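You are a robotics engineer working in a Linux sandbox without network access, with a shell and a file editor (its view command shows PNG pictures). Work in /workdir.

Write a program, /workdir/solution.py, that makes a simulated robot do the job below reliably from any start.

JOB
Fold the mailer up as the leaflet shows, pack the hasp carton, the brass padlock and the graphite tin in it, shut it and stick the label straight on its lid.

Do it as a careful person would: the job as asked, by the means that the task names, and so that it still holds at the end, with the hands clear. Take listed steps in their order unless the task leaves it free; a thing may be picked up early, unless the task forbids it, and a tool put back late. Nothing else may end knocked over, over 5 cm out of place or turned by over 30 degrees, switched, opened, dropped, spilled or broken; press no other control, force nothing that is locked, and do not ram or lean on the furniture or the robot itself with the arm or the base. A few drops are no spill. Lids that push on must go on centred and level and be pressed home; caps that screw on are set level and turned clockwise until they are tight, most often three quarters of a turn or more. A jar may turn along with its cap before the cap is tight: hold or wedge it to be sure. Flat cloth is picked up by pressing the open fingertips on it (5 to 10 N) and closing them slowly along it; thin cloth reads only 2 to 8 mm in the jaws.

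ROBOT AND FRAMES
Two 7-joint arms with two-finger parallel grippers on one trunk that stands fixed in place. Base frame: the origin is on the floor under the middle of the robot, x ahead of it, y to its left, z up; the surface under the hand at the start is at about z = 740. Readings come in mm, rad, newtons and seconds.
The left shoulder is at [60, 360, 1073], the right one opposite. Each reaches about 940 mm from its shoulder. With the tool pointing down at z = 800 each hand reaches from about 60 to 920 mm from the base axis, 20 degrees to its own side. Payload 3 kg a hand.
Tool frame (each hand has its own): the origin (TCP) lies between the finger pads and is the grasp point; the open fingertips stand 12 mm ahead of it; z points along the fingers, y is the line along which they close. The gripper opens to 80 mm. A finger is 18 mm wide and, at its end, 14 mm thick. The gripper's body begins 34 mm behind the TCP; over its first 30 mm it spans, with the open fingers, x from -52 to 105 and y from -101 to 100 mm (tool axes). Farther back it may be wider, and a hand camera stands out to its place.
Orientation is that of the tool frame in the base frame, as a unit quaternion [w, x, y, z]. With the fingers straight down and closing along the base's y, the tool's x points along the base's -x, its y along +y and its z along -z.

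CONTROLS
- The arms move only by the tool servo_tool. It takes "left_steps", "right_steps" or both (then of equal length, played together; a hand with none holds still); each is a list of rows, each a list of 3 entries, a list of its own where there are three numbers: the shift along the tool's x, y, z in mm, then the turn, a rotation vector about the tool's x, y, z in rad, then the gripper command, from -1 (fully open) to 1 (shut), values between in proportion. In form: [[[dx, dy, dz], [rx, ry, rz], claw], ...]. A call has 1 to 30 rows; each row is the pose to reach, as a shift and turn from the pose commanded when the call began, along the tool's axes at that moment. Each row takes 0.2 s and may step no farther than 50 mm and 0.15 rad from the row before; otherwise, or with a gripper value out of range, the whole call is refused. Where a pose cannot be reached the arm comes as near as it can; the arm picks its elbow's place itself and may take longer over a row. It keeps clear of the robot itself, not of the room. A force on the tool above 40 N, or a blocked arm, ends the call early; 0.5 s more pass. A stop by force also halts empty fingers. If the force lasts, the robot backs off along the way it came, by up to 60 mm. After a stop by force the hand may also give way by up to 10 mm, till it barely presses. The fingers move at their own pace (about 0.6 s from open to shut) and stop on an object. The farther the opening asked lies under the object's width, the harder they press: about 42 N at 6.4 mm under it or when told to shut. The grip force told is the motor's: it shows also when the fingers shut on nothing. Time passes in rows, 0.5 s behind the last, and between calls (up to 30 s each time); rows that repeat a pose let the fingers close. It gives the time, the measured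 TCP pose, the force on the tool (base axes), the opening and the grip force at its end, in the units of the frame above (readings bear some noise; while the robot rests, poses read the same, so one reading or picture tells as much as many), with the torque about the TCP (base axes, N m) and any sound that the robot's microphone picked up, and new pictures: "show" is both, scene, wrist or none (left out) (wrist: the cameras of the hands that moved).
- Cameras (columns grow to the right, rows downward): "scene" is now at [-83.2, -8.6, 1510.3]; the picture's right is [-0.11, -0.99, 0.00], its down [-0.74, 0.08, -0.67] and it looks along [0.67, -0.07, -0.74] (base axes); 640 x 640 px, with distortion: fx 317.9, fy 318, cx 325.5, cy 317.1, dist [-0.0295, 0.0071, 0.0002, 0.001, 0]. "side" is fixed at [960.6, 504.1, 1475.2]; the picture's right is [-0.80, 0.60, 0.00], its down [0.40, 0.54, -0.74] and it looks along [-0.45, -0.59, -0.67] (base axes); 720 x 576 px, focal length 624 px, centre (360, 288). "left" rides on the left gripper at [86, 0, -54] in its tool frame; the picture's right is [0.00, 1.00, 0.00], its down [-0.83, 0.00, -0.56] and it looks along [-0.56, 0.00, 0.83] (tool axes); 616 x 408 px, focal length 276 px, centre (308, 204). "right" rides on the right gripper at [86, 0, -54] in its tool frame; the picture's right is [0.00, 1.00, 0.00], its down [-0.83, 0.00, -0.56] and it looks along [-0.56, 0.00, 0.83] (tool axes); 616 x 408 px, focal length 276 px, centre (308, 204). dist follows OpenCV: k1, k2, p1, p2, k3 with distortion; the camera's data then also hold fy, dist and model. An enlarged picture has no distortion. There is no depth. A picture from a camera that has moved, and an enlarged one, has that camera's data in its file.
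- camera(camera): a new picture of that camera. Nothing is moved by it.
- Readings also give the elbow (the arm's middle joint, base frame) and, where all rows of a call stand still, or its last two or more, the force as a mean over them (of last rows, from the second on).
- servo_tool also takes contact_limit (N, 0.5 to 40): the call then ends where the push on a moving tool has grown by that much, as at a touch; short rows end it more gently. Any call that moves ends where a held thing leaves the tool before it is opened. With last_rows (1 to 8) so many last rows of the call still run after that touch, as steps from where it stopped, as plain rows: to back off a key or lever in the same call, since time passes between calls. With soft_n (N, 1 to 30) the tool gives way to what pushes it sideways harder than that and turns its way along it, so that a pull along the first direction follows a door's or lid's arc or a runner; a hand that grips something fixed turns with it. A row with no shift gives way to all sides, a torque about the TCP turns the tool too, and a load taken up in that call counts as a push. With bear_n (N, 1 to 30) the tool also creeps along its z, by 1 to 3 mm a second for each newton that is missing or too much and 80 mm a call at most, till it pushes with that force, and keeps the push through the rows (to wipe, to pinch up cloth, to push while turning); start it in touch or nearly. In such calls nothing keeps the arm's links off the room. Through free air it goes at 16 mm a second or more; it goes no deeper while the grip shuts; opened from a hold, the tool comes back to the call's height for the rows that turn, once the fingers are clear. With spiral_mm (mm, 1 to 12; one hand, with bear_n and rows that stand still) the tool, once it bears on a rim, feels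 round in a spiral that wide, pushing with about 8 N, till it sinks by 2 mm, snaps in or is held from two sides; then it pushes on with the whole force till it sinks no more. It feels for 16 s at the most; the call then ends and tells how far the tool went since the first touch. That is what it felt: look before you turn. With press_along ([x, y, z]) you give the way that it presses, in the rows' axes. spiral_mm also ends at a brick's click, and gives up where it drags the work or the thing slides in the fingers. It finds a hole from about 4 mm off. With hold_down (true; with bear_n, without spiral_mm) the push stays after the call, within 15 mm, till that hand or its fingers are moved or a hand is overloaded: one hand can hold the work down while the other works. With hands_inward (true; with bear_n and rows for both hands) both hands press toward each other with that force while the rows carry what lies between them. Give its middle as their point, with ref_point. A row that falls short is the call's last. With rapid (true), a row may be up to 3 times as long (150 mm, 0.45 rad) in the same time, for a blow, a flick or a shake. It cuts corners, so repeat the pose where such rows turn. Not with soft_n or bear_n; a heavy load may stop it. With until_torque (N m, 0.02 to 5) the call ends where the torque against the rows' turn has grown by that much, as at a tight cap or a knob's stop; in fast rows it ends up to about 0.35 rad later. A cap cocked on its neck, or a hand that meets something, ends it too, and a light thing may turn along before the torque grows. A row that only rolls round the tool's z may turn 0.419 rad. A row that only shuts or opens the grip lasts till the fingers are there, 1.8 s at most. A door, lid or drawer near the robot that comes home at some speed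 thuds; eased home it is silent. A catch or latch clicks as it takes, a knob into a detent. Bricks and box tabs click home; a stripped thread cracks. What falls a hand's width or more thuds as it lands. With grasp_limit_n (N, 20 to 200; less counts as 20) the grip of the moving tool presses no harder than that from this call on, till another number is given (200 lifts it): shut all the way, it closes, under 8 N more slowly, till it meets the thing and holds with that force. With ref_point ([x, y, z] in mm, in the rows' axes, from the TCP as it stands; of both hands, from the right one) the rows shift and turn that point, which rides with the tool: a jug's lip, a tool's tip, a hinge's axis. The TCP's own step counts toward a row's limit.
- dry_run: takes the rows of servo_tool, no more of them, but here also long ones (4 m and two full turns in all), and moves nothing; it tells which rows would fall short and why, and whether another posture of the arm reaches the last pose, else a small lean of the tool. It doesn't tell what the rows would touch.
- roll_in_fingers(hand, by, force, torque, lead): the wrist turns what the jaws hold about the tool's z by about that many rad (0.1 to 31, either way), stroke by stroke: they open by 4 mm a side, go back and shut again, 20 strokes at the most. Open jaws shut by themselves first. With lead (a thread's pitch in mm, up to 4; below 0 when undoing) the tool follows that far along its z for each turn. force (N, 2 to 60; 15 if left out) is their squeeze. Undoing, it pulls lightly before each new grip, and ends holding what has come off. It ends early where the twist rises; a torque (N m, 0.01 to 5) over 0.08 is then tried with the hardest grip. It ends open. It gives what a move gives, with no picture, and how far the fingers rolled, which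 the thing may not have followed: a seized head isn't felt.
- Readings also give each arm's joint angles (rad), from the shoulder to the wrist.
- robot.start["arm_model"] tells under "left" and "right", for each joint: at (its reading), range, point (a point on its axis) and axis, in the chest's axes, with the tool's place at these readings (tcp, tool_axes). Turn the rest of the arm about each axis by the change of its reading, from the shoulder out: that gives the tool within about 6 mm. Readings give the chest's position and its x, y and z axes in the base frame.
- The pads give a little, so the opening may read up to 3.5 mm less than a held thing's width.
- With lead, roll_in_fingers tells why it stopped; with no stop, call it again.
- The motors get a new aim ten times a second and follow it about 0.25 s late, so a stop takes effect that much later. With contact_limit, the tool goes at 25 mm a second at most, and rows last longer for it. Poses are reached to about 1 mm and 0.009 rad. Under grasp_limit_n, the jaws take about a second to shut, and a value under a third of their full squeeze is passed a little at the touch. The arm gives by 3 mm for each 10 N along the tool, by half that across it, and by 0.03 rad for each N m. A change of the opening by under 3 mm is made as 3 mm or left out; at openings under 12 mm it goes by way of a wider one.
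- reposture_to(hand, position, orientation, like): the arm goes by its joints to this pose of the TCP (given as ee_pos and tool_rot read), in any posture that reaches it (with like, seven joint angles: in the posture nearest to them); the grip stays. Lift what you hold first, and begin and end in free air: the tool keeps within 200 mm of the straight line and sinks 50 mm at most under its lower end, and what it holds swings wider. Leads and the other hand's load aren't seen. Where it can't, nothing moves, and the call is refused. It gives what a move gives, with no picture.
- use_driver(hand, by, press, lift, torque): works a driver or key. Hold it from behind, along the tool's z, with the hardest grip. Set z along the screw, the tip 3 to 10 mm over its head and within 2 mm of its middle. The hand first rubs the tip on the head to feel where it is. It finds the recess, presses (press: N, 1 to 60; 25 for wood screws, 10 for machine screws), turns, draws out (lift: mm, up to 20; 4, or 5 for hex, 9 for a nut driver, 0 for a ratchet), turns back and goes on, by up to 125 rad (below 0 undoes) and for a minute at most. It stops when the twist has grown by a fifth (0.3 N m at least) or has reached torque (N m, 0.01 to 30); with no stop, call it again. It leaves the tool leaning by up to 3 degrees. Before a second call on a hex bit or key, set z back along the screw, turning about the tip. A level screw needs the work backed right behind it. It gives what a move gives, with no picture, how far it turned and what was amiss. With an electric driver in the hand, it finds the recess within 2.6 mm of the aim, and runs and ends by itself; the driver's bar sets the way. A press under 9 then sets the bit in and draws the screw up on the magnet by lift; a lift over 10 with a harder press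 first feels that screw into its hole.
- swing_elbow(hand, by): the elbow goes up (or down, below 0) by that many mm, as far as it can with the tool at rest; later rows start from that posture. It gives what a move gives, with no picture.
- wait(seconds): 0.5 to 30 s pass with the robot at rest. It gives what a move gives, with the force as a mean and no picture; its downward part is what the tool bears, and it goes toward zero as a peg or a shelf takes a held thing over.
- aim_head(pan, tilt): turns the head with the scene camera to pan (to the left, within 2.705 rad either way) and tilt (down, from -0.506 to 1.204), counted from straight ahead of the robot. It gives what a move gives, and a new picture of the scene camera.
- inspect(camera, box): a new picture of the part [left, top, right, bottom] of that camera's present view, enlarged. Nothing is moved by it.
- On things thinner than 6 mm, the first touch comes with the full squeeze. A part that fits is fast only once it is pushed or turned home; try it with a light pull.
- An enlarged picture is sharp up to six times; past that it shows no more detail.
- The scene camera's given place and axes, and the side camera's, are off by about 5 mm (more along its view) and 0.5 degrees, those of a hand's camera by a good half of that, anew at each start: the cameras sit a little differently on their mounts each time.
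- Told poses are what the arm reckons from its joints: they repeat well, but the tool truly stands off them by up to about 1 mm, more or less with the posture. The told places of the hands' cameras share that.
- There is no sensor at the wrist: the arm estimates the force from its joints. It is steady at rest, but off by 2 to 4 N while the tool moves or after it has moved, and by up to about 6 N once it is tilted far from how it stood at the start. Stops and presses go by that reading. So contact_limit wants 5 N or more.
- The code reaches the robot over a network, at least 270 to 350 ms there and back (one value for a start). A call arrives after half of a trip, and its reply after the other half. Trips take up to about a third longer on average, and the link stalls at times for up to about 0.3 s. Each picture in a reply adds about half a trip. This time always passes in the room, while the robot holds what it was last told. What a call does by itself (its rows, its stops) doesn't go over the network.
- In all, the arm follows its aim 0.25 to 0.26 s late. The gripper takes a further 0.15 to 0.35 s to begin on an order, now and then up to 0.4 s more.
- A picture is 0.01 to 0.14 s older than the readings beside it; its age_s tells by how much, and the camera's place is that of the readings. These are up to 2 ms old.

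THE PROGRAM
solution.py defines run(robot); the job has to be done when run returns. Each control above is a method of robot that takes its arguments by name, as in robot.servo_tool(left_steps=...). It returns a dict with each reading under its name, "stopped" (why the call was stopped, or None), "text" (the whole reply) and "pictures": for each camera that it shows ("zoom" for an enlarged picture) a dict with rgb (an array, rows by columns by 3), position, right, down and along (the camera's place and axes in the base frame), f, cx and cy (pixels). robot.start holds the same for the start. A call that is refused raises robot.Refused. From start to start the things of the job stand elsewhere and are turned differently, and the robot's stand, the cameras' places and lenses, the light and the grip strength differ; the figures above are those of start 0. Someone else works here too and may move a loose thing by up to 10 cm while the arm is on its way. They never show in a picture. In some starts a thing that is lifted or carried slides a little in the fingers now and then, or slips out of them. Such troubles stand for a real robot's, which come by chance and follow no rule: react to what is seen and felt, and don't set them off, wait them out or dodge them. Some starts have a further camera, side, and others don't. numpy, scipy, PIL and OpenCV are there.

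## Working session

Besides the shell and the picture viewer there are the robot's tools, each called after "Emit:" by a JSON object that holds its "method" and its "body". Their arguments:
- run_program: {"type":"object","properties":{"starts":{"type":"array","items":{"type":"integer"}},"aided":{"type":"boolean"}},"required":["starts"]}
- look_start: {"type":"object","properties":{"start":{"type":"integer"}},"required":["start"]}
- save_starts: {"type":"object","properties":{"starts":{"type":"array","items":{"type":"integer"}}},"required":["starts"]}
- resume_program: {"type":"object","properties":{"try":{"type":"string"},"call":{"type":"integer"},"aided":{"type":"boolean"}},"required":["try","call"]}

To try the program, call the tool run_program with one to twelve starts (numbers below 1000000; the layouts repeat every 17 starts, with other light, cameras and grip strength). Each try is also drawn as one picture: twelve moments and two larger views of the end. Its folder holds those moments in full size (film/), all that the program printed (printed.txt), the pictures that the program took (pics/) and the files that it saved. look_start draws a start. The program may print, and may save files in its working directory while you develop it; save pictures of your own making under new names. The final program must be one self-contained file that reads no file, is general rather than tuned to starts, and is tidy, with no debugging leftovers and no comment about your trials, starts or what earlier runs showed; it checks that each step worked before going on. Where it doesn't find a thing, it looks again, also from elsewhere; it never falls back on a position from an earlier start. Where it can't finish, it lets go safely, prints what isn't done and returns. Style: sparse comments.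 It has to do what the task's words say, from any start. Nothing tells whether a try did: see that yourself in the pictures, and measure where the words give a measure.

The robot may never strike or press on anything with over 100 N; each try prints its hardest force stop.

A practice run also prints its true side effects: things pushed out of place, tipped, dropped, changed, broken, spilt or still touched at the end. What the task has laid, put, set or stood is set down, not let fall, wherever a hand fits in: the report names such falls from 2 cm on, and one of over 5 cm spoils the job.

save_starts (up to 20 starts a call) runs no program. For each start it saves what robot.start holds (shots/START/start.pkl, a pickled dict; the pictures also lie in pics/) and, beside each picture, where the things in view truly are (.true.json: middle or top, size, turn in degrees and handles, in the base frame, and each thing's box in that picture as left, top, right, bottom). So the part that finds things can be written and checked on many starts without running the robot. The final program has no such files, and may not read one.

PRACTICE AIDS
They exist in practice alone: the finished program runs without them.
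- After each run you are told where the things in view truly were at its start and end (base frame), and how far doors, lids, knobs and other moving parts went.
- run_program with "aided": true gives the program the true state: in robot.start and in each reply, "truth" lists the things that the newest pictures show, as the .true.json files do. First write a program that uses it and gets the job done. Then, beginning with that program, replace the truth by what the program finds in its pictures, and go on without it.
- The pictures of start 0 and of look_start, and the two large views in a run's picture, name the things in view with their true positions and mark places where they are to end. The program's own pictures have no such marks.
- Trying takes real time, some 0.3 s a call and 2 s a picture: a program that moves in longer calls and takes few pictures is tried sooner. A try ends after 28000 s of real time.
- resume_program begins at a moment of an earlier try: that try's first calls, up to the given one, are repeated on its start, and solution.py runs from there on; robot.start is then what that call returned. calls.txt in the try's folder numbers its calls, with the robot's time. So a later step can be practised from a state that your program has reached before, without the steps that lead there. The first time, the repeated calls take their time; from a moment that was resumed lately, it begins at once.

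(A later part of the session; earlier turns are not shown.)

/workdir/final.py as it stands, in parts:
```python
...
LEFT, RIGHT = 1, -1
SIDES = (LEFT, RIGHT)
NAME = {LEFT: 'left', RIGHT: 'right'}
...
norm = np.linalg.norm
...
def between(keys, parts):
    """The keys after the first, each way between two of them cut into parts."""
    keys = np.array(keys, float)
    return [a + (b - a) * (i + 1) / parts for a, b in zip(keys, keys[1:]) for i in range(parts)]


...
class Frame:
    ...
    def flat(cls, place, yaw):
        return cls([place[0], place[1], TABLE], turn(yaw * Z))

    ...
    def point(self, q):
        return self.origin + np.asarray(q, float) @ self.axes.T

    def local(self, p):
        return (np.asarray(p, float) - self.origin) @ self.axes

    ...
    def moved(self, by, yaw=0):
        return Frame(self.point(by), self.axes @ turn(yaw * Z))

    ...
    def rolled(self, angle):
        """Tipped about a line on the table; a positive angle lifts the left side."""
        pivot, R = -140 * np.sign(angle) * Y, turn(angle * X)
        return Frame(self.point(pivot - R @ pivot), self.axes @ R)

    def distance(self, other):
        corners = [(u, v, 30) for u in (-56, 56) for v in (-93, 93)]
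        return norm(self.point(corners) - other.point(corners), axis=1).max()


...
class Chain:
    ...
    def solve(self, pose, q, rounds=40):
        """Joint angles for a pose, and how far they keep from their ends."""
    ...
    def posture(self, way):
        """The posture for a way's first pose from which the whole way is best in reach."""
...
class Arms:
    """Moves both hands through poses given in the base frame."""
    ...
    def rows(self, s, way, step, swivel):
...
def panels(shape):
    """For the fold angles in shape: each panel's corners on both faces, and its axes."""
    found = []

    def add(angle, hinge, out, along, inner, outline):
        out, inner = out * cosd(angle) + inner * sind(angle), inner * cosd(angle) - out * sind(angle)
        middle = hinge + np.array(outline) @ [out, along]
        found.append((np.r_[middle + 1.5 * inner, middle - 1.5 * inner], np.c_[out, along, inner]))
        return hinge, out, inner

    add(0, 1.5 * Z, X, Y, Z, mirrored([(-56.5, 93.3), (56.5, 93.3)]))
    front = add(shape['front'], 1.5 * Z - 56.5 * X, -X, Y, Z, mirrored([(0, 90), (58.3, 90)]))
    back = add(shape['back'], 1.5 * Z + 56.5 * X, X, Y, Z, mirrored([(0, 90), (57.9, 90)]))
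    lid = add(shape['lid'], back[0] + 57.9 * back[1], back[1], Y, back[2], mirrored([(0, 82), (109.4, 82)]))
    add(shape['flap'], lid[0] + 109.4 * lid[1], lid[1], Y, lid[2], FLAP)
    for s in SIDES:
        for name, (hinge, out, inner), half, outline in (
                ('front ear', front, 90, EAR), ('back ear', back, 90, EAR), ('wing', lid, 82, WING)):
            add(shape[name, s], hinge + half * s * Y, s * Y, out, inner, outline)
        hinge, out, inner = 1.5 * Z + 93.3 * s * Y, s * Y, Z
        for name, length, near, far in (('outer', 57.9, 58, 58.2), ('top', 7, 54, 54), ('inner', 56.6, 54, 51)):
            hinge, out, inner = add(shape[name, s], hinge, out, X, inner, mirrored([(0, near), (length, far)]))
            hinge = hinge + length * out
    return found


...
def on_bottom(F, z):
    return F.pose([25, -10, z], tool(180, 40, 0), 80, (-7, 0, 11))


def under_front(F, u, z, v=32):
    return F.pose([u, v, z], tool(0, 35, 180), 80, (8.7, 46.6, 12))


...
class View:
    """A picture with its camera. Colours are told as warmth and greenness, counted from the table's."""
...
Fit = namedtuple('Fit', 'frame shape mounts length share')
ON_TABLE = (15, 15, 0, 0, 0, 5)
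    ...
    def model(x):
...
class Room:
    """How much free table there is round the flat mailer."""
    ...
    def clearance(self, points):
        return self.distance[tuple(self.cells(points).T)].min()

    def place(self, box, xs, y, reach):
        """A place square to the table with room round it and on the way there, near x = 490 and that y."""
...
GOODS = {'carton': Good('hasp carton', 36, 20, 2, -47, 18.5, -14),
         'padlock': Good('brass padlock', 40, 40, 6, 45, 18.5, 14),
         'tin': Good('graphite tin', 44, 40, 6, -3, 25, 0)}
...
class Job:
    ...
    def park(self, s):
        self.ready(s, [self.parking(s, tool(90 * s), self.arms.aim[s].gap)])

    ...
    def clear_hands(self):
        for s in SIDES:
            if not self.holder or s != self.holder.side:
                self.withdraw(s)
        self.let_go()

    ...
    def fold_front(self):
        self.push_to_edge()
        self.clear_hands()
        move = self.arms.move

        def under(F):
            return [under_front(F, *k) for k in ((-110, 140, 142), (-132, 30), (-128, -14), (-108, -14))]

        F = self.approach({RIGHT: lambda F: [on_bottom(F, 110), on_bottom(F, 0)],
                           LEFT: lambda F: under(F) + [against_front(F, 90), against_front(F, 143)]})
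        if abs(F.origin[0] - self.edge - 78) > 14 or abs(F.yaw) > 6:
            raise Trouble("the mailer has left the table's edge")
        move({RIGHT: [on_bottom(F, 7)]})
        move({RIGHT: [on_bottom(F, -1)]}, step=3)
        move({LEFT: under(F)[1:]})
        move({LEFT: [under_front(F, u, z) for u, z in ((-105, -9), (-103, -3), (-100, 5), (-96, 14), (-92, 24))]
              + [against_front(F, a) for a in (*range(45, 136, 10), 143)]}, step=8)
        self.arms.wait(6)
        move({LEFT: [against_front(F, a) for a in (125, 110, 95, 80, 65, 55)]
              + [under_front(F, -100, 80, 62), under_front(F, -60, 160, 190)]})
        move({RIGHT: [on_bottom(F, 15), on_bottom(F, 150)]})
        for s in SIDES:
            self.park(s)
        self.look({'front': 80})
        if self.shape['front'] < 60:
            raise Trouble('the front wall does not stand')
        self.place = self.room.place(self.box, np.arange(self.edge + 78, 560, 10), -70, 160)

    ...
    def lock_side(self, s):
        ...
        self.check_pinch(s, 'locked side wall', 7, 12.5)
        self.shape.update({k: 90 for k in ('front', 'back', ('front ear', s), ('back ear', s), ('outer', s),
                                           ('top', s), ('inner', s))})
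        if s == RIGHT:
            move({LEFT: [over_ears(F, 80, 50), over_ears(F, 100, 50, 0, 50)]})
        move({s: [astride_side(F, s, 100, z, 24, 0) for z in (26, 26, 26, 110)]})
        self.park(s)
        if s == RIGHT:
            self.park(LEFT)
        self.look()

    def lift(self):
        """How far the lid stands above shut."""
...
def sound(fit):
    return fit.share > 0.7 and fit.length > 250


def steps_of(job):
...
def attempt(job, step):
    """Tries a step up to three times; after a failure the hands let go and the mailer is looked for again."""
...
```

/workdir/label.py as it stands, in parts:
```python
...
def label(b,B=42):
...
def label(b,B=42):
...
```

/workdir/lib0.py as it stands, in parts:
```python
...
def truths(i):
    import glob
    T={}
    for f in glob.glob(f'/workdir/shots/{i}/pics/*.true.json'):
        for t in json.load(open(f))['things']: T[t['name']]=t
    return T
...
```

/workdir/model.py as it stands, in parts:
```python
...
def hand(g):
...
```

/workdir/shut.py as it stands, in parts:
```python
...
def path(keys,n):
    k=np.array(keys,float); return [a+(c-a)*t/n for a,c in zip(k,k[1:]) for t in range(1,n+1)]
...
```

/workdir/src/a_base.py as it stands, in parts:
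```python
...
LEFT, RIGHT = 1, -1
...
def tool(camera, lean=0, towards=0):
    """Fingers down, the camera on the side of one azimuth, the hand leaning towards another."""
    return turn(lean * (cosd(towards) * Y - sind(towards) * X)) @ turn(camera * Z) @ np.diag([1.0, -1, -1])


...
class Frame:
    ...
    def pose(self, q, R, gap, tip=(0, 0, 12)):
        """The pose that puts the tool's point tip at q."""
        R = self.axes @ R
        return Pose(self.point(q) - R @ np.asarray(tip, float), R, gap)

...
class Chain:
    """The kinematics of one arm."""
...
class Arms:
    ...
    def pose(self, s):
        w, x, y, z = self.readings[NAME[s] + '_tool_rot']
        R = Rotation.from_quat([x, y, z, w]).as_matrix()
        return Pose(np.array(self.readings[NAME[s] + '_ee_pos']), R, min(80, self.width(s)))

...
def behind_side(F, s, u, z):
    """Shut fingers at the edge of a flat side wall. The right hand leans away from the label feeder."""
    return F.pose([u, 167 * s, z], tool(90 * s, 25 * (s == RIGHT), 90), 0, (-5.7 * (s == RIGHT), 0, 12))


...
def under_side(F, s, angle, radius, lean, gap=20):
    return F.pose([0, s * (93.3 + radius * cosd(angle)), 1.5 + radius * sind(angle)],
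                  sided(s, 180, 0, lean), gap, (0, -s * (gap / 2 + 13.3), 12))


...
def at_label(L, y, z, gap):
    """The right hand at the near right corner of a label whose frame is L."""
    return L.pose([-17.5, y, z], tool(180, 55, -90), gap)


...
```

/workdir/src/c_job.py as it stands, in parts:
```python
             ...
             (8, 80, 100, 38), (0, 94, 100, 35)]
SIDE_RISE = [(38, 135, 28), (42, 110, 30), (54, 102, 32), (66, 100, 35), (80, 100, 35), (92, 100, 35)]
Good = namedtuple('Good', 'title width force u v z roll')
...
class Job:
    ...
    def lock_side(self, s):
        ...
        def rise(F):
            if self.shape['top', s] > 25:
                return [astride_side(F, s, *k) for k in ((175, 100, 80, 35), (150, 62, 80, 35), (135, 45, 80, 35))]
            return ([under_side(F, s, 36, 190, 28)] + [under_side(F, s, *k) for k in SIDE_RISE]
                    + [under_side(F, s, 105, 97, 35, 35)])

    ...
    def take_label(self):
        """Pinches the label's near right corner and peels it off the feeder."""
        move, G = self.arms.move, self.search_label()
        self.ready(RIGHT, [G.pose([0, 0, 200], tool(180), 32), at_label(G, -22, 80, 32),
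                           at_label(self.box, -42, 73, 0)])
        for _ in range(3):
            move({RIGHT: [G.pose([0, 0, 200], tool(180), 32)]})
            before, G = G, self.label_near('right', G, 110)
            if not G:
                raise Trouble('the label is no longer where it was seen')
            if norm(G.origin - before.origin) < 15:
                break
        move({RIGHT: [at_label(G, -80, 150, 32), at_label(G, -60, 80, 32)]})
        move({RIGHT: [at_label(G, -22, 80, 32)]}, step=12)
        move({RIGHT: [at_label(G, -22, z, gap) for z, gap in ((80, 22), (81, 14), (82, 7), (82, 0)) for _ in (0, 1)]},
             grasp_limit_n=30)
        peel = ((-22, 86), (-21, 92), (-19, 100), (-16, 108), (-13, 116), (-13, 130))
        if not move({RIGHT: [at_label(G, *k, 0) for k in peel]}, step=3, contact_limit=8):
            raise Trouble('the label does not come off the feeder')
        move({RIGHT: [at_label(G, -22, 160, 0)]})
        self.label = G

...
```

```bash
cd /workdir; cat > fake.py <<'E'
import sys,pickle,inspect,collections; sys.path.insert(0,'/workdir')
import final as fi, lib0, model
from final import *
EDGE=[347,391,332,343,389,332,401,382,336,341,445,390,285,382,341,339,419]
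DE=[-11,-7,4,-7,-1,0,-14,3,0,-2,-3,-5,3,2,-3,0,15]
WALL={13:-670,1:-700,9:-830,12:-830,6:-900,14:-900}
class Robot:
    class Refused(Exception): pass
LOG=collections.defaultdict(lambda:collections.defaultdict(lambda:(1e9,None)))
def site():
    st=[f for f in inspect.stack(0) if f.filename.endswith('final.py') and f.function not in('<lambda>','set_gap','move')]
    return ' < '.join(f'{f.function}:{f.lineno}' for f in st[:3])
HP={}
def handpts(g):
    g=round(g/4)*4
    if g not in HP:
        B=model.hand(g); B['wrist']=np.array([(-50,50),(-50,50),(-290,-190)],float)
        HP[g]=(B,np.concatenate([np.stack(np.meshgrid(*[np.linspace(a,c,int((c-a)/14)+2) for a,c in b]),-1).reshape(-1,3) for b in B.values()]))
    return HP[g]
class FArms(Arms):
    def setup(s,job,i,T):
        s.job,s.i=job,i; s.q={h:np.array(s.robot.start[NAME[h]+'_joint angles']) for h in SIDES}; s.t=0; s.w={}
        L=Frame.flat(T['label']['centre'],T['label']['yaw']+90); s.feeder=L.moved(58.8*X)
        s.board=Frame.flat(T['hasp carton']['centre'],T['hasp carton']['yaw']-3)
    def note(s,k,n,v):
        if v<LOG[k][n][0]: LOG[k][n]=(v,s.i)
        s.worst[n]=min(s.worst.get(n,(1e9,)),(round(v,2),k))
    def wait(s,t): s.t+=t
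    def width(s,h): return 2.6
    def check(s,k,moving):
        j=s.job; F=j.box.rolled(j.holder.roll) if j.holder else j.box
        if not hasattr(s,'key') or s.key!=(str(j.shape),str(F.origin),str(F.axes)):
            s.key=(str(j.shape),str(F.origin),str(F.axes))
            P=[]
            for c,_ in panels(j.shape):
                c=(c[:len(c)//2]+c[len(c)//2:])/2; e=np.array(between(np.r_[c,c[:1]],8)); P+=[e,(e+c.mean(0))/2,(3*e+c.mean(0))/4]
            s.P=F.point(np.concatenate(P))
        W={h:s.aim[h].p+handpts(s.aim[h].gap)[1]@s.aim[h].R.T for h in SIDES}
        for h in moving:
            p,R,g=s.aim[h]; w=W[h]; B=handpts(g)[0]
            s.note(k,'feeder',model.sdf(np.array([(-59,59),(-60,60),(0,75.)]),s.feeder.local(w)).min())
            s.note(k,'board',model.sdf(np.array([(-60,60),(-115,115),(0,25.)]),s.board.local(w)).min())
            m=w[:,0]>s.job.edge
            if m.any(): s.note(k,'table',w[m,2].min()-740)
            s.note(k,'wall',w[:,1].min()-WALL.get(s.i,-1000))
            if p[2]<1030:
                q=(s.P-p)@R; s.note(k,'box',min(model.sdf(b,q).min() for b in B.values()))
            if norm(p-s.aim[-h].p)<400:
                q=(W[-h]-p)@R; s.note(k,'hands',min(model.sdf(b,q).min() for b in B.values()))
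    def move(s,ways,step=35,swivel=8,carrying=False,**o):
        plan={h:s.rows(h,w,step,swivel) for h,w in ways.items()}; n=max(map(len,plan.values())); k=site(); s.t+=n*.2+.9
        for i in range(n):
            for h,r in plan.items():
                new=r[min(i,len(r)-1)]; s.aim[h]=new
                if i%2==(n-1)%2:
                    s.q[h],m=s.chains[h].solve(new,s.q[h],22); s.note(k,'reach',m)
            if i%2==(n-1)%2 and COLL: s.check(k,plan)
        return True
    def swing(s,h,way):
        s.q[h]=s.chains[h].posture(way)[1]; s.aim[h]=way[0]._replace(gap=s.aim[h].gap); s.t+=3
        s.note(site(),'reach',s.chains[h].solve(way[0],s.q[h],22)[1])
class FV:
    def __init__(s,a): s.a=a
    def plan(s,frame,z,half,step):
        a=np.arange(-half,half+step/2,step); P=frame.point(np.stack(np.broadcast_arrays(a[:,None],a,0),-1)); eye=np.array([-83,0,1510.]); bad=np.zeros(P.shape[:2],bool)
        for h in(0,.3,.6,1):
            Q=P+(eye-P)*h*74/770; bad|=(np.abs(s.a.feeder.local(Q)[...,:2])<60).all(-1)
        bad|=(np.abs(s.a.board.local(P)[...,:2])<(60,115)).all(-1)|(P[...,0]>s.a.job.box.origin[0]+390)
        return np.float32(bad)[...,None]*[1,1,1]
class FJob(Job):
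    def __init__(s,i):
        r=Robot(); r.start=pickle.load(open(f'/workdir/shots/{i}/start.pkl','rb')); Job.__init__(s,r); s.T=T=lib0.truths(i)
        s.arms=FArms(r); s.arms.setup(s,i,T); s.arms.worst={}; s.edge=EDGE[i]+DE[i]; s.i=i
    def survey(s):
        s.box=Frame.flat(s.T['mailer']['centre'],s.T['mailer']['yaw']+90); s.clear_hands(); s.room=Room(FV(s.arms),s.box,s.edge); s.box0=s.box
    def look(s,folded={}): s.shape.update(folded); s.arms.t+=1.5; return s.box
    def look_in_hand(s): s.arms.t+=1.5; return s.box.rolled(s.holder.roll)
    def check_pinch(s,*a): pass
    def find_near(s,camera,name,near,half,floors=(9,)):
        if near is s.box: return s.box
        t=s.T[GOODS[name].title]; return Frame.flat(t['centre'],t['yaw']+90*(name=='padlock')).moved(-14*X*(name=='padlock'))
    def label_near(s,*a): return Frame.flat(s.T['label']['centre'],s.T['label']['yaw']+90)
COLL=True
def one(i):
    j=FJob(i); G=None
    for n,st in steps_of(j):
        st()
        if 'front' in n: G=j.box
    w=j.arms.worst
    return f"{i} from {j.box0.origin[:2]} {j.box0.yaw:.0f} edge {G.origin[:2]} {j.room.clearance(G.point(j.room.outline)):.0f} place {j.place.origin[:2]} {j.room.clearance(j.place.point(j.room.outline)):.0f} t{j.arms.t:.0f} "+' '.join(f'{n} {w[n][0]} {w[n][1].split(" <")[0]}' for n in('reach','feeder','wall')),{k:dict(v) for k,v in LOG.items()}
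if __name__=='__main__':
    import multiprocessing as mp
    np.set_printoptions(precision=0,suppress=True)
    L={}
    with mp.Pool(2) as P:
        for t,l in P.imap(one,[int(a) for a in sys.argv[1:]] or range(17)):
            print(t,flush=True)
            for k,v in l.items():
                for n,x in v.items(): L.setdefault(k,{})[n]=min(L.get(k,{}).get(n,(1e9,0)),x)
    pickle.dump(L,open('/workdir/tmp/fake.pkl','wb'))
    LIM=dict(reach=.03,feeder=15,board=10,table=8,wall=60,box=10,hands=15)
    with open('/workdir/tmp/fake.txt','w') as f:
        for k,v in L.items():
            o=[f'{n}={x:.2f}@{i}' if n=='reach' else f'{n}={x:.0f}@{i}' for n,(x,i) in v.items() if x<LIM[n]]
            if o: print(k,*o,file=f)
E
export OMP_NUM_THREADS=1 OPENBLAS_NUM_THREADS=1; time timeout 570 python3 fake.py; cat tmp/fake.txt
```

```text
0 from [459. -24.] 19 edge [414. -34.] 48 place [494. -74.] 42 t786 reach 0.0 approach:830 feeder 6.8 take_label:1230 wall 283.1 take_label:1228
1 from [511.  39.] 23 edge [462.  19.] 46 place [492. -31.] 46 t787 reach 0.0 ready:803 feeder 6.8 take_label:1230 wall 66.98 take_label:1228
2 from [496. -60.] 14 edge [414. -60.] 45 place [484. -70.] 41 t788 reach 0.05 approach:830 feeder 4.8 crease_side:1011 wall 177.66 take_label:1228
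3 from [504. -64.] 1 edge [414. -84.] 46 place [484. -94.] 40 t786 reach 0.09 fold_front:929 feeder 6.8 take_label:1230 wall 245.93 take_label:1228
4 from [526. -49.] -27 edge [466. -49.] 66 place [486. -69.] 59 t786 reach 0.16 approach:830 feeder 6.8 take_label:1230 wall 308.6 take_label:1228
5 from [451. -32.] 3 edge [410. -32.] 45 place [460. -32.] 41 t784 reach -0.15 approach:830 feeder 6.8 take_label:1230 wall 321.06 take_label:1228
6 from [ 514. -155.] 22 edge [ 465. -155.] 44 place [ 485. -155.] 42 t790 reach 0.12 withdraw:815 feeder 6.8 take_label:1230 wall 30.82 take_label:1228
7 from [ 540. -132.] -10 edge [ 463. -132.] 63 place [ 463. -102.] 43 t784 reach 0.13 ready:801 feeder 3.47 push_to_edge:902 wall 299.24 take_label:1228
8 from [445. -55.] 12 edge [414. -75.] 45 place [494. -75.] 43 t784 reach 0.08 approach:830 feeder -22.21 lock_side:1041 wall 268.72 take_label:1228
9 from [ 503. -142.] -20 edge [ 417. -142.] 60 place [ 487. -132.] 46 t786 reach 0.13 approach:830 feeder 6.8 take_label:1230 wall 45.77 take_label:1228
10 from [ 574. -125.] 29 edge [ 520. -125.] 43 place [520. -75.] 75 t789 reach 0.27 crease_flap:1073 feeder 2.76 crease_side:1011 wall 197.0 take_label:1228
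11 from [ 522. -133.] -23 edge [ 463. -133.] 72 place [ 473. -103.] 41 t790 reach 0.16 ready:801 feeder 6.8 take_label:1230 wall 209.66 take_label:1228
12 from [ 456. -176.] -29 edge [ 366. -176.] 65 place [ 496. -116.] 41 t783 reach 0.0 approach:830 feeder -8.13 crease_side:1011 wall 3.48 take_label:1228
13 from [498. -19.] 12 edge [462.   1.] 42 place [492.   1.] 42 t784 reach -0.02 ready:803 feeder 3.97 push_to_edge:904 wall 121.69 withdraw:815
14 from [ 462. -208.] 13 edge [ 416. -208.] 78 place [ 486. -178.] 42 t785 reach 0.06 approach:830 feeder 6.8 take_label:1230 wall 45.21 take_label:1228
15 from [500. -25.] -10 edge [417. -45.] 46 place [487. -75.] 45 t783 reach 0.03 approach:830 feeder -22.21 lock_side:1041 wall 314.15 take_label:1228
16 from [541. -78.] 9 edge [512. -78.] 42 place [512. -78.] 42 t781 reach 0.26 crease_flap:1073 feeder 6.8 take_label:1230 wall 312.47 take_label:1228
push_to_edge:902 < fold_front:912 feeder=3@7
push_to_edge:903 < fold_front:912 feeder=3@7 table=-1@0 box=10@4
push_to_edge:904 < fold_front:912 feeder=4@13 table=-1@0 box=-2@4
push_to_edge:906 < fold_front:912 feeder=15@13 table=-0@0 box=-1@0
ready:803 < approach:827 < fold_front:919 reach=-0.02@13
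approach:830 < fold_front:919 reach=-0.15@5
fold_front:923 table=5@0 box=4@0
fold_front:924 table=-3@0 box=-1@0
fold_front:925 box=3@0
fold_front:926 box=-4@0
fold_front:929 reach=0.00@5
approach:830 < hold:855 < fold_back:941 reach=0.00@12
hold:857 < fold_back:941 box=-0@0
hold:860 < fold_back:941 box=-6@1
tip:870 < fold_back:952 box=-18@0
fold_back:953 box=7@0
fold_back:954 box=-0@0
fold_back:957 box=-3@6 hands=9@0
fold_back:959 box=-3@0 hands=10@0
let_go:884 < clear_hands:822 < fold_back:961 box=-0@0
withdraw:813 < let_go:885 < clear_hands:822 box=5@1
withdraw:815 < let_go:885 < clear_hands:822 box=6@1
hold:857 < fold_ears:967 box=-0@0
hold:860 < fold_ears:967 box=-4@0
tip:870 < fold_ears:976 box=-4@0
fold_ears:977 box=-4@0
fold_ears:983 box=-1@0
let_go:884 < hold:849 < fold_ears:967 box=-4@0
crease_side:1006 box=7@0
crease_side:1008 box=-4@0
crease_side:1011 feeder=-18@15
withdraw:815 < crease_side:1012 feeder=11@12
let_go:884 < clamp_ears:1019 < lock_side:1029 box=-0@0
clamp_ears:1021 < lock_side:1029 box=-2@0
clamp_ears:1023 < lock_side:1029 board=7@2 box=-6@0
lock_side:1041 feeder=-22@8 box=-12@0
lock_side:1044 box=-4@6 hands=10@1
lock_side:1046 box=-13@0 hands=1@13
lock_side:1047 box=-17@0 hands=13@0
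lock_side:1048 box=-15@0 hands=12@0
lock_side:1053 box=-3@0
lock_side:1054 box=7@0 hands=11@0
hold:856 < crease_side:999 box=5@1
hold:857 < crease_side:999 box=-0@0
hold:860 < crease_side:999 box=-0@0
tip:870 < crease_side:1006 box=-4@0
crease_flap:1071 box=-0@0
crease_flap:1073 box=-18@0
crease_flap:1075 box=-16@0
crease_flap:1076 box=8@0
withdraw:815 < clear_hands:821 < crease_flap:1077 box=5@0
pack:1123 board=9@0
pack:1124 board=-11@3
pack:1126 board=-11@3
pack:1129 board=9@0
pack:1133 box=4@0
pack:1134 table=4@0 box=1@0
fold_wing:1153 feeder=5@13
fold_wing:1154 box=-0@0
fold_wing:1156 box=-16@5
fold_wing:1159 box=-14@14
shut:1181 box=-14@0
shut:1183 box=-10@0
shut:1185 box=4@0
shut:1186 box=5@0
shut:1188 box=-14@0
shut:1190 box=10@0
take_label:1228 feeder=13@9 wall=3@12
take_label:1229 feeder=7@14 wall=35@12
take_label:1230 feeder=7@10 wall=54@12
take_label:1233 feeder=8@10 wall=54@12
take_label:1235 wall=54@12
stick_label:1244 box=9@3
stick_label:1246 box=5@0
stick_label:1247 box=-2@0
stick_label:1250 box=8@3
stick_label:1251 box=4@0
stick_label:1252 feeder=14@15
stick_label:1256 box=-3@0
real	1m22.539s
user	2m34.222s
sys	0m0.436s
```

```bash
cd /workdir; python3 - <<'E'
s=open('src/c_job.py').read()
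s=s.replace("SIDE_RISE = [(38, 135, 28), (42, 110, 30), (54, 102, 32), (66, 100, 35), (80, 100, 35), (92, 100, 35)]","SIDE_RISE = [(38, 135, 12), (42, 110, 13), (54, 102, 18), (66, 100, 25), (80, 100, 32), (92, 100, 35)]")
s=s.replace("under_side(F, s, 36, 190, 28)","under_side(F, s, 50, 190, 12)")
s=s.replace("[at_label(G, -80, 150, 32), at_label(G, -60, 80, 32)]","[at_label(G, -45, 150, 32), at_label(G, -45, 80, 32)]")
open('src/c_job.py','w').write(s)
s=open('src/a_base.py').read()
s=s.replace("F.pose([u, 167 * s, z], tool(90 * s, 25 * (s == RIGHT), 90), 0, (-5.7 * (s == RIGHT), 0, 12))","F.pose([u, 163 * s, z], tool(90 * s, 35 * (s == RIGHT), 90), 0, (-5.7 * (s == RIGHT), 0, 12))")
open('src/a_base.py','w').write(s)
E
./build; cat > tmp/r1.py <<'E'
import sys; sys.path.insert(0,'/workdir')
import fake
from fake import *
np.set_printoptions(precision=2,suppress=True,linewidth=200)
old=fi.Chain.solve
def mv(s,ways,step=35,swivel=8,carrying=False,**o):
    plan={h:s.rows(h,w,step,swivel) for h,w in ways.items()}; k=site()
    for h,r in plan.items():
        bad=None
        for i,new in enumerate(r):
            s.aim[h]=new; s.q[h],m=s.chains[h].solve(new,s.q[h],22)
            if m<0.06 and (not bad or m<bad[0]): bad=(m,i,len(r),s.q[h].copy(),new.p)
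        if bad: print(s.i,k,NAME[h],f'{bad[0]:.2f}',*bad[1:])
    return True
FArms.move=mv
for i in map(int,sys.argv[1:]):
    j=FJob(i)
    for n,st in steps_of(j): st()
print(j.arms.chains[1].low,j.arms.chains[1].high,j.arms.chains[-1].low,j.arms.chains[-1].high)
E
export OMP_NUM_THREADS=1; python3 tmp/r1.py 0 5 12 13 15
```

```text
0 approach:830 < fold_front:919 left -0.01 8 10 [ 0.55 -0.4   0.04  3.04 -1.63  0.31 -1.  ] [313.6  167.74 903.07]
0 fold_front:929 left 0.02 12 13 [ 0.45 -0.38 -0.06  3.01 -1.83  0.25 -0.98] [339.99 202.6  904.84]
0 ready:801 < park:806 < fold_front:933 left 0.05 0 6 [ 0.34 -0.42 -0.07  2.99 -1.68  0.18 -1.24] [371.   216.5  931.89]
5 approach:830 < fold_front:919 left -0.18 8 10 [ 0.56 -0.42  0.04  3.04 -1.62  0.32 -1.01] [310.   169.74 903.07]
5 fold_front:929 left 0.01 12 13 [ 0.44 -0.4  -0.05  3.03 -1.82  0.25 -0.99] [335.99 204.6  904.84]
5 ready:801 < park:806 < fold_front:933 left 0.03 0 6 [ 0.33 -0.44 -0.06  3.   -1.68  0.18 -1.25] [367.66 218.5  931.89]
12 approach:830 < hold:855 < fold_back:941 right 0.01 8 14 [ 0.3  -0.45  0.07  3.02 -0.41  0.51 -0.83] [ 360.02 -261.02  914.83]
13 approach:830 < fold_front:919 left 0.05 0 9 [-1.26 -0.39  1.11  2.31 -2.29 -0.52 -0.72] [ 524.7   306.4  1046.87]
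15 approach:830 < fold_front:919 left 0.02 8 10 [ 0.58 -0.37  0.05  3.01 -1.6   0.33 -0.99] [316.3  156.74 903.07]
15 fold_front:929 left 0.04 12 13 [ 0.51 -0.36 -0.07  2.99 -1.79  0.27 -0.99] [342.99 191.6  904.84]
[-2.86 -1.73 -2.86  0.1  -2.86 -0.58 -3.65] [2.86 1.73 2.86 3.04 2.86 3.12 2.08] [-2.86 -1.73 -2.86  0.1  -2.86 -0.58 -3.65] [2.86 1.73 2.86 3.04 2.86 3.12 2.08]
```

```bash
cd /workdir; python3 - <<'E'
s=open('src/c_job.py').read()
s=s.replace("((-110, 140, 142), (-132, 30), (-128, -14), (-108, -14))]","((-115, 110), (-132, 30), (-128, -14), (-108, -14))]")
s=s.replace("[under_front(F, *k) for k in ((-115","[under_front(F, u, z) for u, z in ((-115")
s=s.replace("+ [under_front(F, -100, 80, 62), under_front(F, -60, 160, 190)]})","+ [under_front(F, -100, 80), under_front(F, -80, 140, 60)]})")
s=s.replace("""        for s in SIDES:
            self.park(s)
        self.look({'front': 80})""","""        self.park(LEFT)
        self.arms.move({RIGHT: [on_bottom(F, 15), on_bottom(F, 150)]})
        self.park(RIGHT)
        self.look({'front': 80})""").replace("        move({RIGHT: [on_bottom(F, 15), on_bottom(F, 150)]})\n        self.park(LEFT)","        self.park(LEFT)").replace("self.arms.move({RIGHT: [on_bottom(F, 15)","move({RIGHT: [on_bottom(F, 15)")
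open('src/c_job.py','w').write(s)
E
./build
cat > dev.py <<'E'
"""dev driver: runs final.py with logging; the truth is only compared (or, with RESCUE, put in where vision is off)"""
import sys,pickle,time,inspect,os,traceback,glob; sys.path.insert(0,'/workdir')
import numpy as np, final as fi
from final import *
np.set_printoptions(precision=1,suppress=True,linewidth=250)
class D: n=0; T={}; fresh={}; job=None; RESCUE=False; rec=[]; stage=''; stop=None; extra=None
TN={'front':'front wall','back':'back wall','lid':'lid','flap':'tuck flap'}
for s in SIDES:
    for a,b in(('front ear','front ear'),('back ear','back ear'),('wing','lid wing'),('outer','outer wall'),('top','wall top'),('inner','inner wall')): TN[a,s]=f'{NAME[s]} {b}'
SH={k:''.join(w[0] for w in v.split()).upper() for k,v in TN.items()}
def site(n=2): return '<'.join(f'{f.function}:{f.lineno}' for f in [f for f in inspect.stack(0) if f.filename.endswith('final.py') and f.function not in('<lambda>','<listcomp>','<dictcomp>','move','call','set_gap','attempt')][:n])
_call=Arms.call
def call(self,name,**kw):
    D.n+=1
    try: r=_call(self,name,**kw)
    except Trouble: D.n-=1; raise
    for t in r.get('truth') or []: D.T[t['name']]=t; D.fresh[t['name']]=D.n
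    if name in('servo_tool','reposture_to','wait'):
        ex=[v[:110] for k,v in r.items() if 'out of reach' in k]+[l[:60] for l in r['text'].split('\n') if l.startswith('heard')]+([r['stopped'][:90]] if r['stopped'] else [])
        F=[np.linalg.norm(r[h+'_ft_force']) for h in('left','right')]
        print(f"  {'!' if ex or max(F)>12 else '.'}[{D.n}] t{r['t']:.0f} {name[:4]} {site()} F {F[0]:.0f} {F[1]:.0f} w {r['left_gripper_width']} {r['right_gripper_width']}",*ex,('| '+tstate()) if D.T and not site().startswith(('ready','swing')) else '')
    return r
Arms.call=call
def tframe():
    m=D.T['mailer']; return Frame.flat(m['centre'],m['yaw']+90)
def tshape(age=3): return {k:D.T['mailer '+v]['now'] for k,v in TN.items() if D.fresh.get('mailer '+v,-99)>D.n-age}
def tstate():
    m=D.T.get('mailer',{}); return f"{m.get('centre')} {m.get('yaw',0)+90:.0f} {m.get('tilt')} "+' '.join(f'{SH[k]}={a:.0f}' for k,a in tshape(1).items() if abs(a)>2)
_vi=View.__init__
def vi(self,camera,picture,eyes): _vi(self,camera,picture,eyes); self.n=D.n
View.__init__=vi
_fit=fi.fit_mailer
def fit(views,frame,shape,play,loose,*a):
    t=time.process_time(); f=_fit(views,frame,shape,play,loose,*a); t=time.process_time()-t; o=''
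    D.rec.append(dict(views=[(v.camera,v.n,v.mount.copy()) for v in views],table=dict(D.job.eyes.table),frame=(frame.origin,frame.axes),shape=dict(shape),play=play,loose=loose,a=a,site=site(3),truth=D.T.get('mailer'),tshape=tshape(),stage=D.stage))
    pickle.dump(D.rec,open('fits.pkl','wb'))
    if 'mailer' in D.T:
        m=D.T['mailer']; G=tframe(); e=(f.frame.point([0,0,1.5])-m['centre'])@G.axes; ts=tshape(); tilt=np.degrees(np.arccos(min(1,f.frame.axes[2,2])))
        o=f"err {e} {f.frame.yaw-G.yaw:.1f}"+(f" tilt {tilt:.0f}/{m['tilt']}" if tilt>.1 or m['tilt'] else '')+' '+' '.join(f'{SH[k]}={f.shape[k]:.0f}/{a:.0f}' for k,a in ts.items() if abs(f.shape[k]-a)>5)
        bad=np.abs(e).max()>3.5 or abs(f.frame.yaw-G.yaw)>2
        if bad and len(views)>1: o+=' BAD'
        if D.RESCUE and len(views)>1 and not a and m['tilt']<3 and play==ON_TABLE and (bad or not sound(f)):
            print(f"  fit[{D.n}] {site(3)} len {f.length:.0f} share {f.share:.2f}",o,'RESCUED'); return Fit(G,{**f.shape,**ts},f.mounts,999,.99)
    print(f"  fit[{D.n}] {site(3)} len {f.length:.0f} share {f.share:.2f} moved {f.frame.distance(frame):.0f} {t:.1f}s",o)
    if a: print('  mounts',{k:np.round(v,2).tolist() for k,v in f.mounts.items()})
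    return f
fi.fit_mailer=fit
_fg=fi.find_good
def fg(view,name,*a):
    r=_fg(view,name,*a); t=D.T.get(GOODS[name].title); o=''
    if t and r: G=Frame.flat(t['centre'],t['yaw']+90*(name=='padlock')).moved(-14*X*(name=='padlock')); o=f'err {G.local(r.origin)[:2]} {(r.yaw-G.yaw+180)%360-180:.0f}'
    print(f'  good[{D.n}]',name,view.camera,r and r.origin[:2],o,'true',t and (t['centre'],t['tilt'])); return r
fi.find_good=fg
_fl=fi.find_label
def fl(view,*a):
    r=_fl(view,*a); t=D.T.get('label'); o=''
    if t and r: G=Frame.flat(t['centre'],t['yaw']+90); o=f'err {G.local(r.origin)[:2]} {r.yaw-G.yaw:.1f}'
    print(f'  label[{D.n}]',view.camera,r and r.origin[:2],o); return r
fi.find_label=fl
def save(job,i):
    S=dict(job={k:v for k,v in vars(job).items() if k not in('arms','eyes')},eyes={k:v for k,v in vars(job.eyes).items() if k not in('arms','latest')},aim=job.arms.aim,n=D.n,i=i,
        latest={c:{**p,'rgb':np.zeros(p['rgb'].shape[:2]+(0,))} for c,p in job.eyes.latest.items()})
    pickle.dump(S,open(f'state{i}.pkl','wb'))
def runner(rescue=False,resume=None,stop=99,keep=None):
    def run(robot):
        real=sys.stdout; sys.stdout=open('log.txt','w',buffering=1); D.RESCUE=rescue; i0=0; t0=time.time()
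        if resume:
            S=pickle.load(open(glob.glob(f'/workdir/runs/{resume[0]}/state{resume[1]}.pkl')[0],'rb')); B=pickle.load(open('/workdir/shots/0/start.pkl','rb'))
            for k in('arm_model','chest position'): robot.start.setdefault(k,B[k])
            robot.start['pictures']=B['pictures']
        job=D.job=Job(robot)
        if resume: vars(job).update(S['job']); vars(job.eyes).update(S['eyes'],latest=S['latest']); job.arms.aim=S['aim']; D.n=S['n']; i0=S['i']
        try:
            for i,(title,step) in list(enumerate(fi.steps_of(job)))[i0:stop]:
                D.stage=title; save(job,i); print(f'== {i} {title} call {D.n} t{job.arms.readings["t"]:.0f} real {time.time()-t0:.0f}')
                if not fi.attempt(job,step): print('== FAILED',title); break
            else: print(f'== DONE t{job.arms.readings["t"]:.0f} real {time.time()-t0:.0f}'); save(job,stop)
        except Exception: print('== CRASH'); traceback.print_exc(file=sys.stdout)
        if 'label' in D.T and 'mailer' in D.T:
            G=tframe(); print('== end',tstate(),*[f"{k[:5]} {G.local(D.T[k]['centre'])} {(D.T[k]['yaw']+90-G.yaw+90)%180-90:.0f}" for k in('label','hasp carton','brass padlock','graphite tin') if k in D.T])
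        sys.stdout=real
    return run
E
cat > solution.py <<'E'
import sys; sys.path.insert(0,'/workdir')
import dev
run=dev.runner(rescue=True,stop=4)
E
cat > sm <<'E'
#!/bin/bash
# sm RUN : troubles and end of each try of a run
for d in $(ls -d runs/$1* | sort -V); do echo "## $d: $(grep '^==' $d/log.txt | grep -v '^== end' | tail -1)"; grep -v '^  \|^== [0-9D]' $d/log.txt | cut -c1-${2:-200}; grep 'BAD\|RESCUED' $d/log.txt | cut -c1-${2:-200} | head -${3:-3}; done
E
chmod +x sm; export OMP_NUM_THREADS=1; python3 -c "import dev"; python3 tmp/r1.py 0 5 12 13 15;  timeout 570 python3 fake.py 7 8 12 13 15 2 10; grep -v "^[^=]*box=[^=]*$" tmp/fake.txt; grep "approach\|ready" tmp/fake.txt
```

```text
12 approach:830 < hold:855 < fold_back:941 right 0.01 8 14 [ 0.3  -0.45  0.07  3.02 -0.41  0.51 -0.83] [ 360.02 -261.02  914.83]
[-2.86 -1.73 -2.86  0.1  -2.86 -0.58 -3.65] [2.86 1.73 2.86 3.04 2.86 3.12 2.08] [-2.86 -1.73 -2.86  0.1  -2.86 -0.58 -3.65] [2.86 1.73 2.86 3.04 2.86 3.12 2.08]
7 from [ 540. -132.] -10 edge [ 463. -132.] 63 place [ 463. -102.] 43 t783 reach 0.13 ready:801 feeder 6.8 take_label:1230 wall 324.26 take_label:1228
8 from [445. -55.] 12 edge [414. -75.] 45 place [494. -75.] 43 t783 reach 0.2 approach:830 feeder 6.8 take_label:1230 wall 294.18 take_label:1228
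12 from [ 456. -176.] -29 edge [ 366. -176.] 65 place [ 496. -116.] 41 t782 reach 0.0 approach:830 feeder 6.8 take_label:1230 wall 31.2 take_label:1228
13 from [498. -19.] 12 edge [462.   1.] 42 place [492.   1.] 42 t783 reach 0.11 crease_flap:1073 feeder 5.46 fold_wing:1153 wall 121.69 withdraw:815
15 from [500. -25.] -10 edge [417. -45.] 46 place [487. -75.] 45 t782 reach 0.18 approach:830 feeder 6.8 take_label:1230 wall 337.36 take_label:1228
2 from [496. -60.] 14 edge [414. -60.] 45 place [484. -70.] 41 t786 reach 0.2 approach:830 feeder 6.8 take_label:1230 wall 204.45 take_label:1228
10 from [ 574. -125.] 29 edge [ 520. -125.] 43 place [520. -75.] 75 t788 reach 0.27 crease_flap:1073 feeder 6.8 take_label:1230 wall 223.09 take_label:1228
push_to_edge:903 < fold_front:912 table=-1@7 box=7@13
push_to_edge:904 < fold_front:912 table=-1@7 box=-2@2
push_to_edge:906 < fold_front:912 table=-1@7 box=-1@13
fold_front:923 table=5@7 box=4@7
fold_front:924 table=-3@7 box=-1@7
approach:830 < hold:855 < fold_back:941 reach=0.00@12
fold_back:957 box=-3@7 hands=9@7
fold_back:959 box=-3@7 hands=10@7
crease_side:1011 feeder=13@15
clamp_ears:1023 < lock_side:1029 board=7@13 box=-6@7
lock_side:1041 feeder=7@15 box=-12@7
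lock_side:1044 box=-4@7 hands=10@13
lock_side:1046 box=-13@7 hands=1@13
lock_side:1047 box=-17@7 hands=13@7
lock_side:1048 box=-15@7 hands=12@7
lock_side:1054 box=7@7 hands=11@7
pack:1123 board=9@13
pack:1124 board=-11@7
pack:1126 board=-11@7
pack:1129 board=9@13
pack:1134 table=4@7 box=1@8
fold_wing:1153 feeder=5@13
take_label:1228 feeder=9@10 wall=31@12
take_label:1229 feeder=7@10 wall=54@12
take_label:1230 feeder=7@10 wall=54@12
take_label:1233 feeder=8@10 wall=54@12
take_label:1235 wall=54@12
stick_label:1252 feeder=14@15
approach:830 < hold:855 < fold_back:941 reach=0.00@12
```

```bash
cd /workdir; sed -i 's/,stop=4//' solution.py
```

```text
(no output)
```

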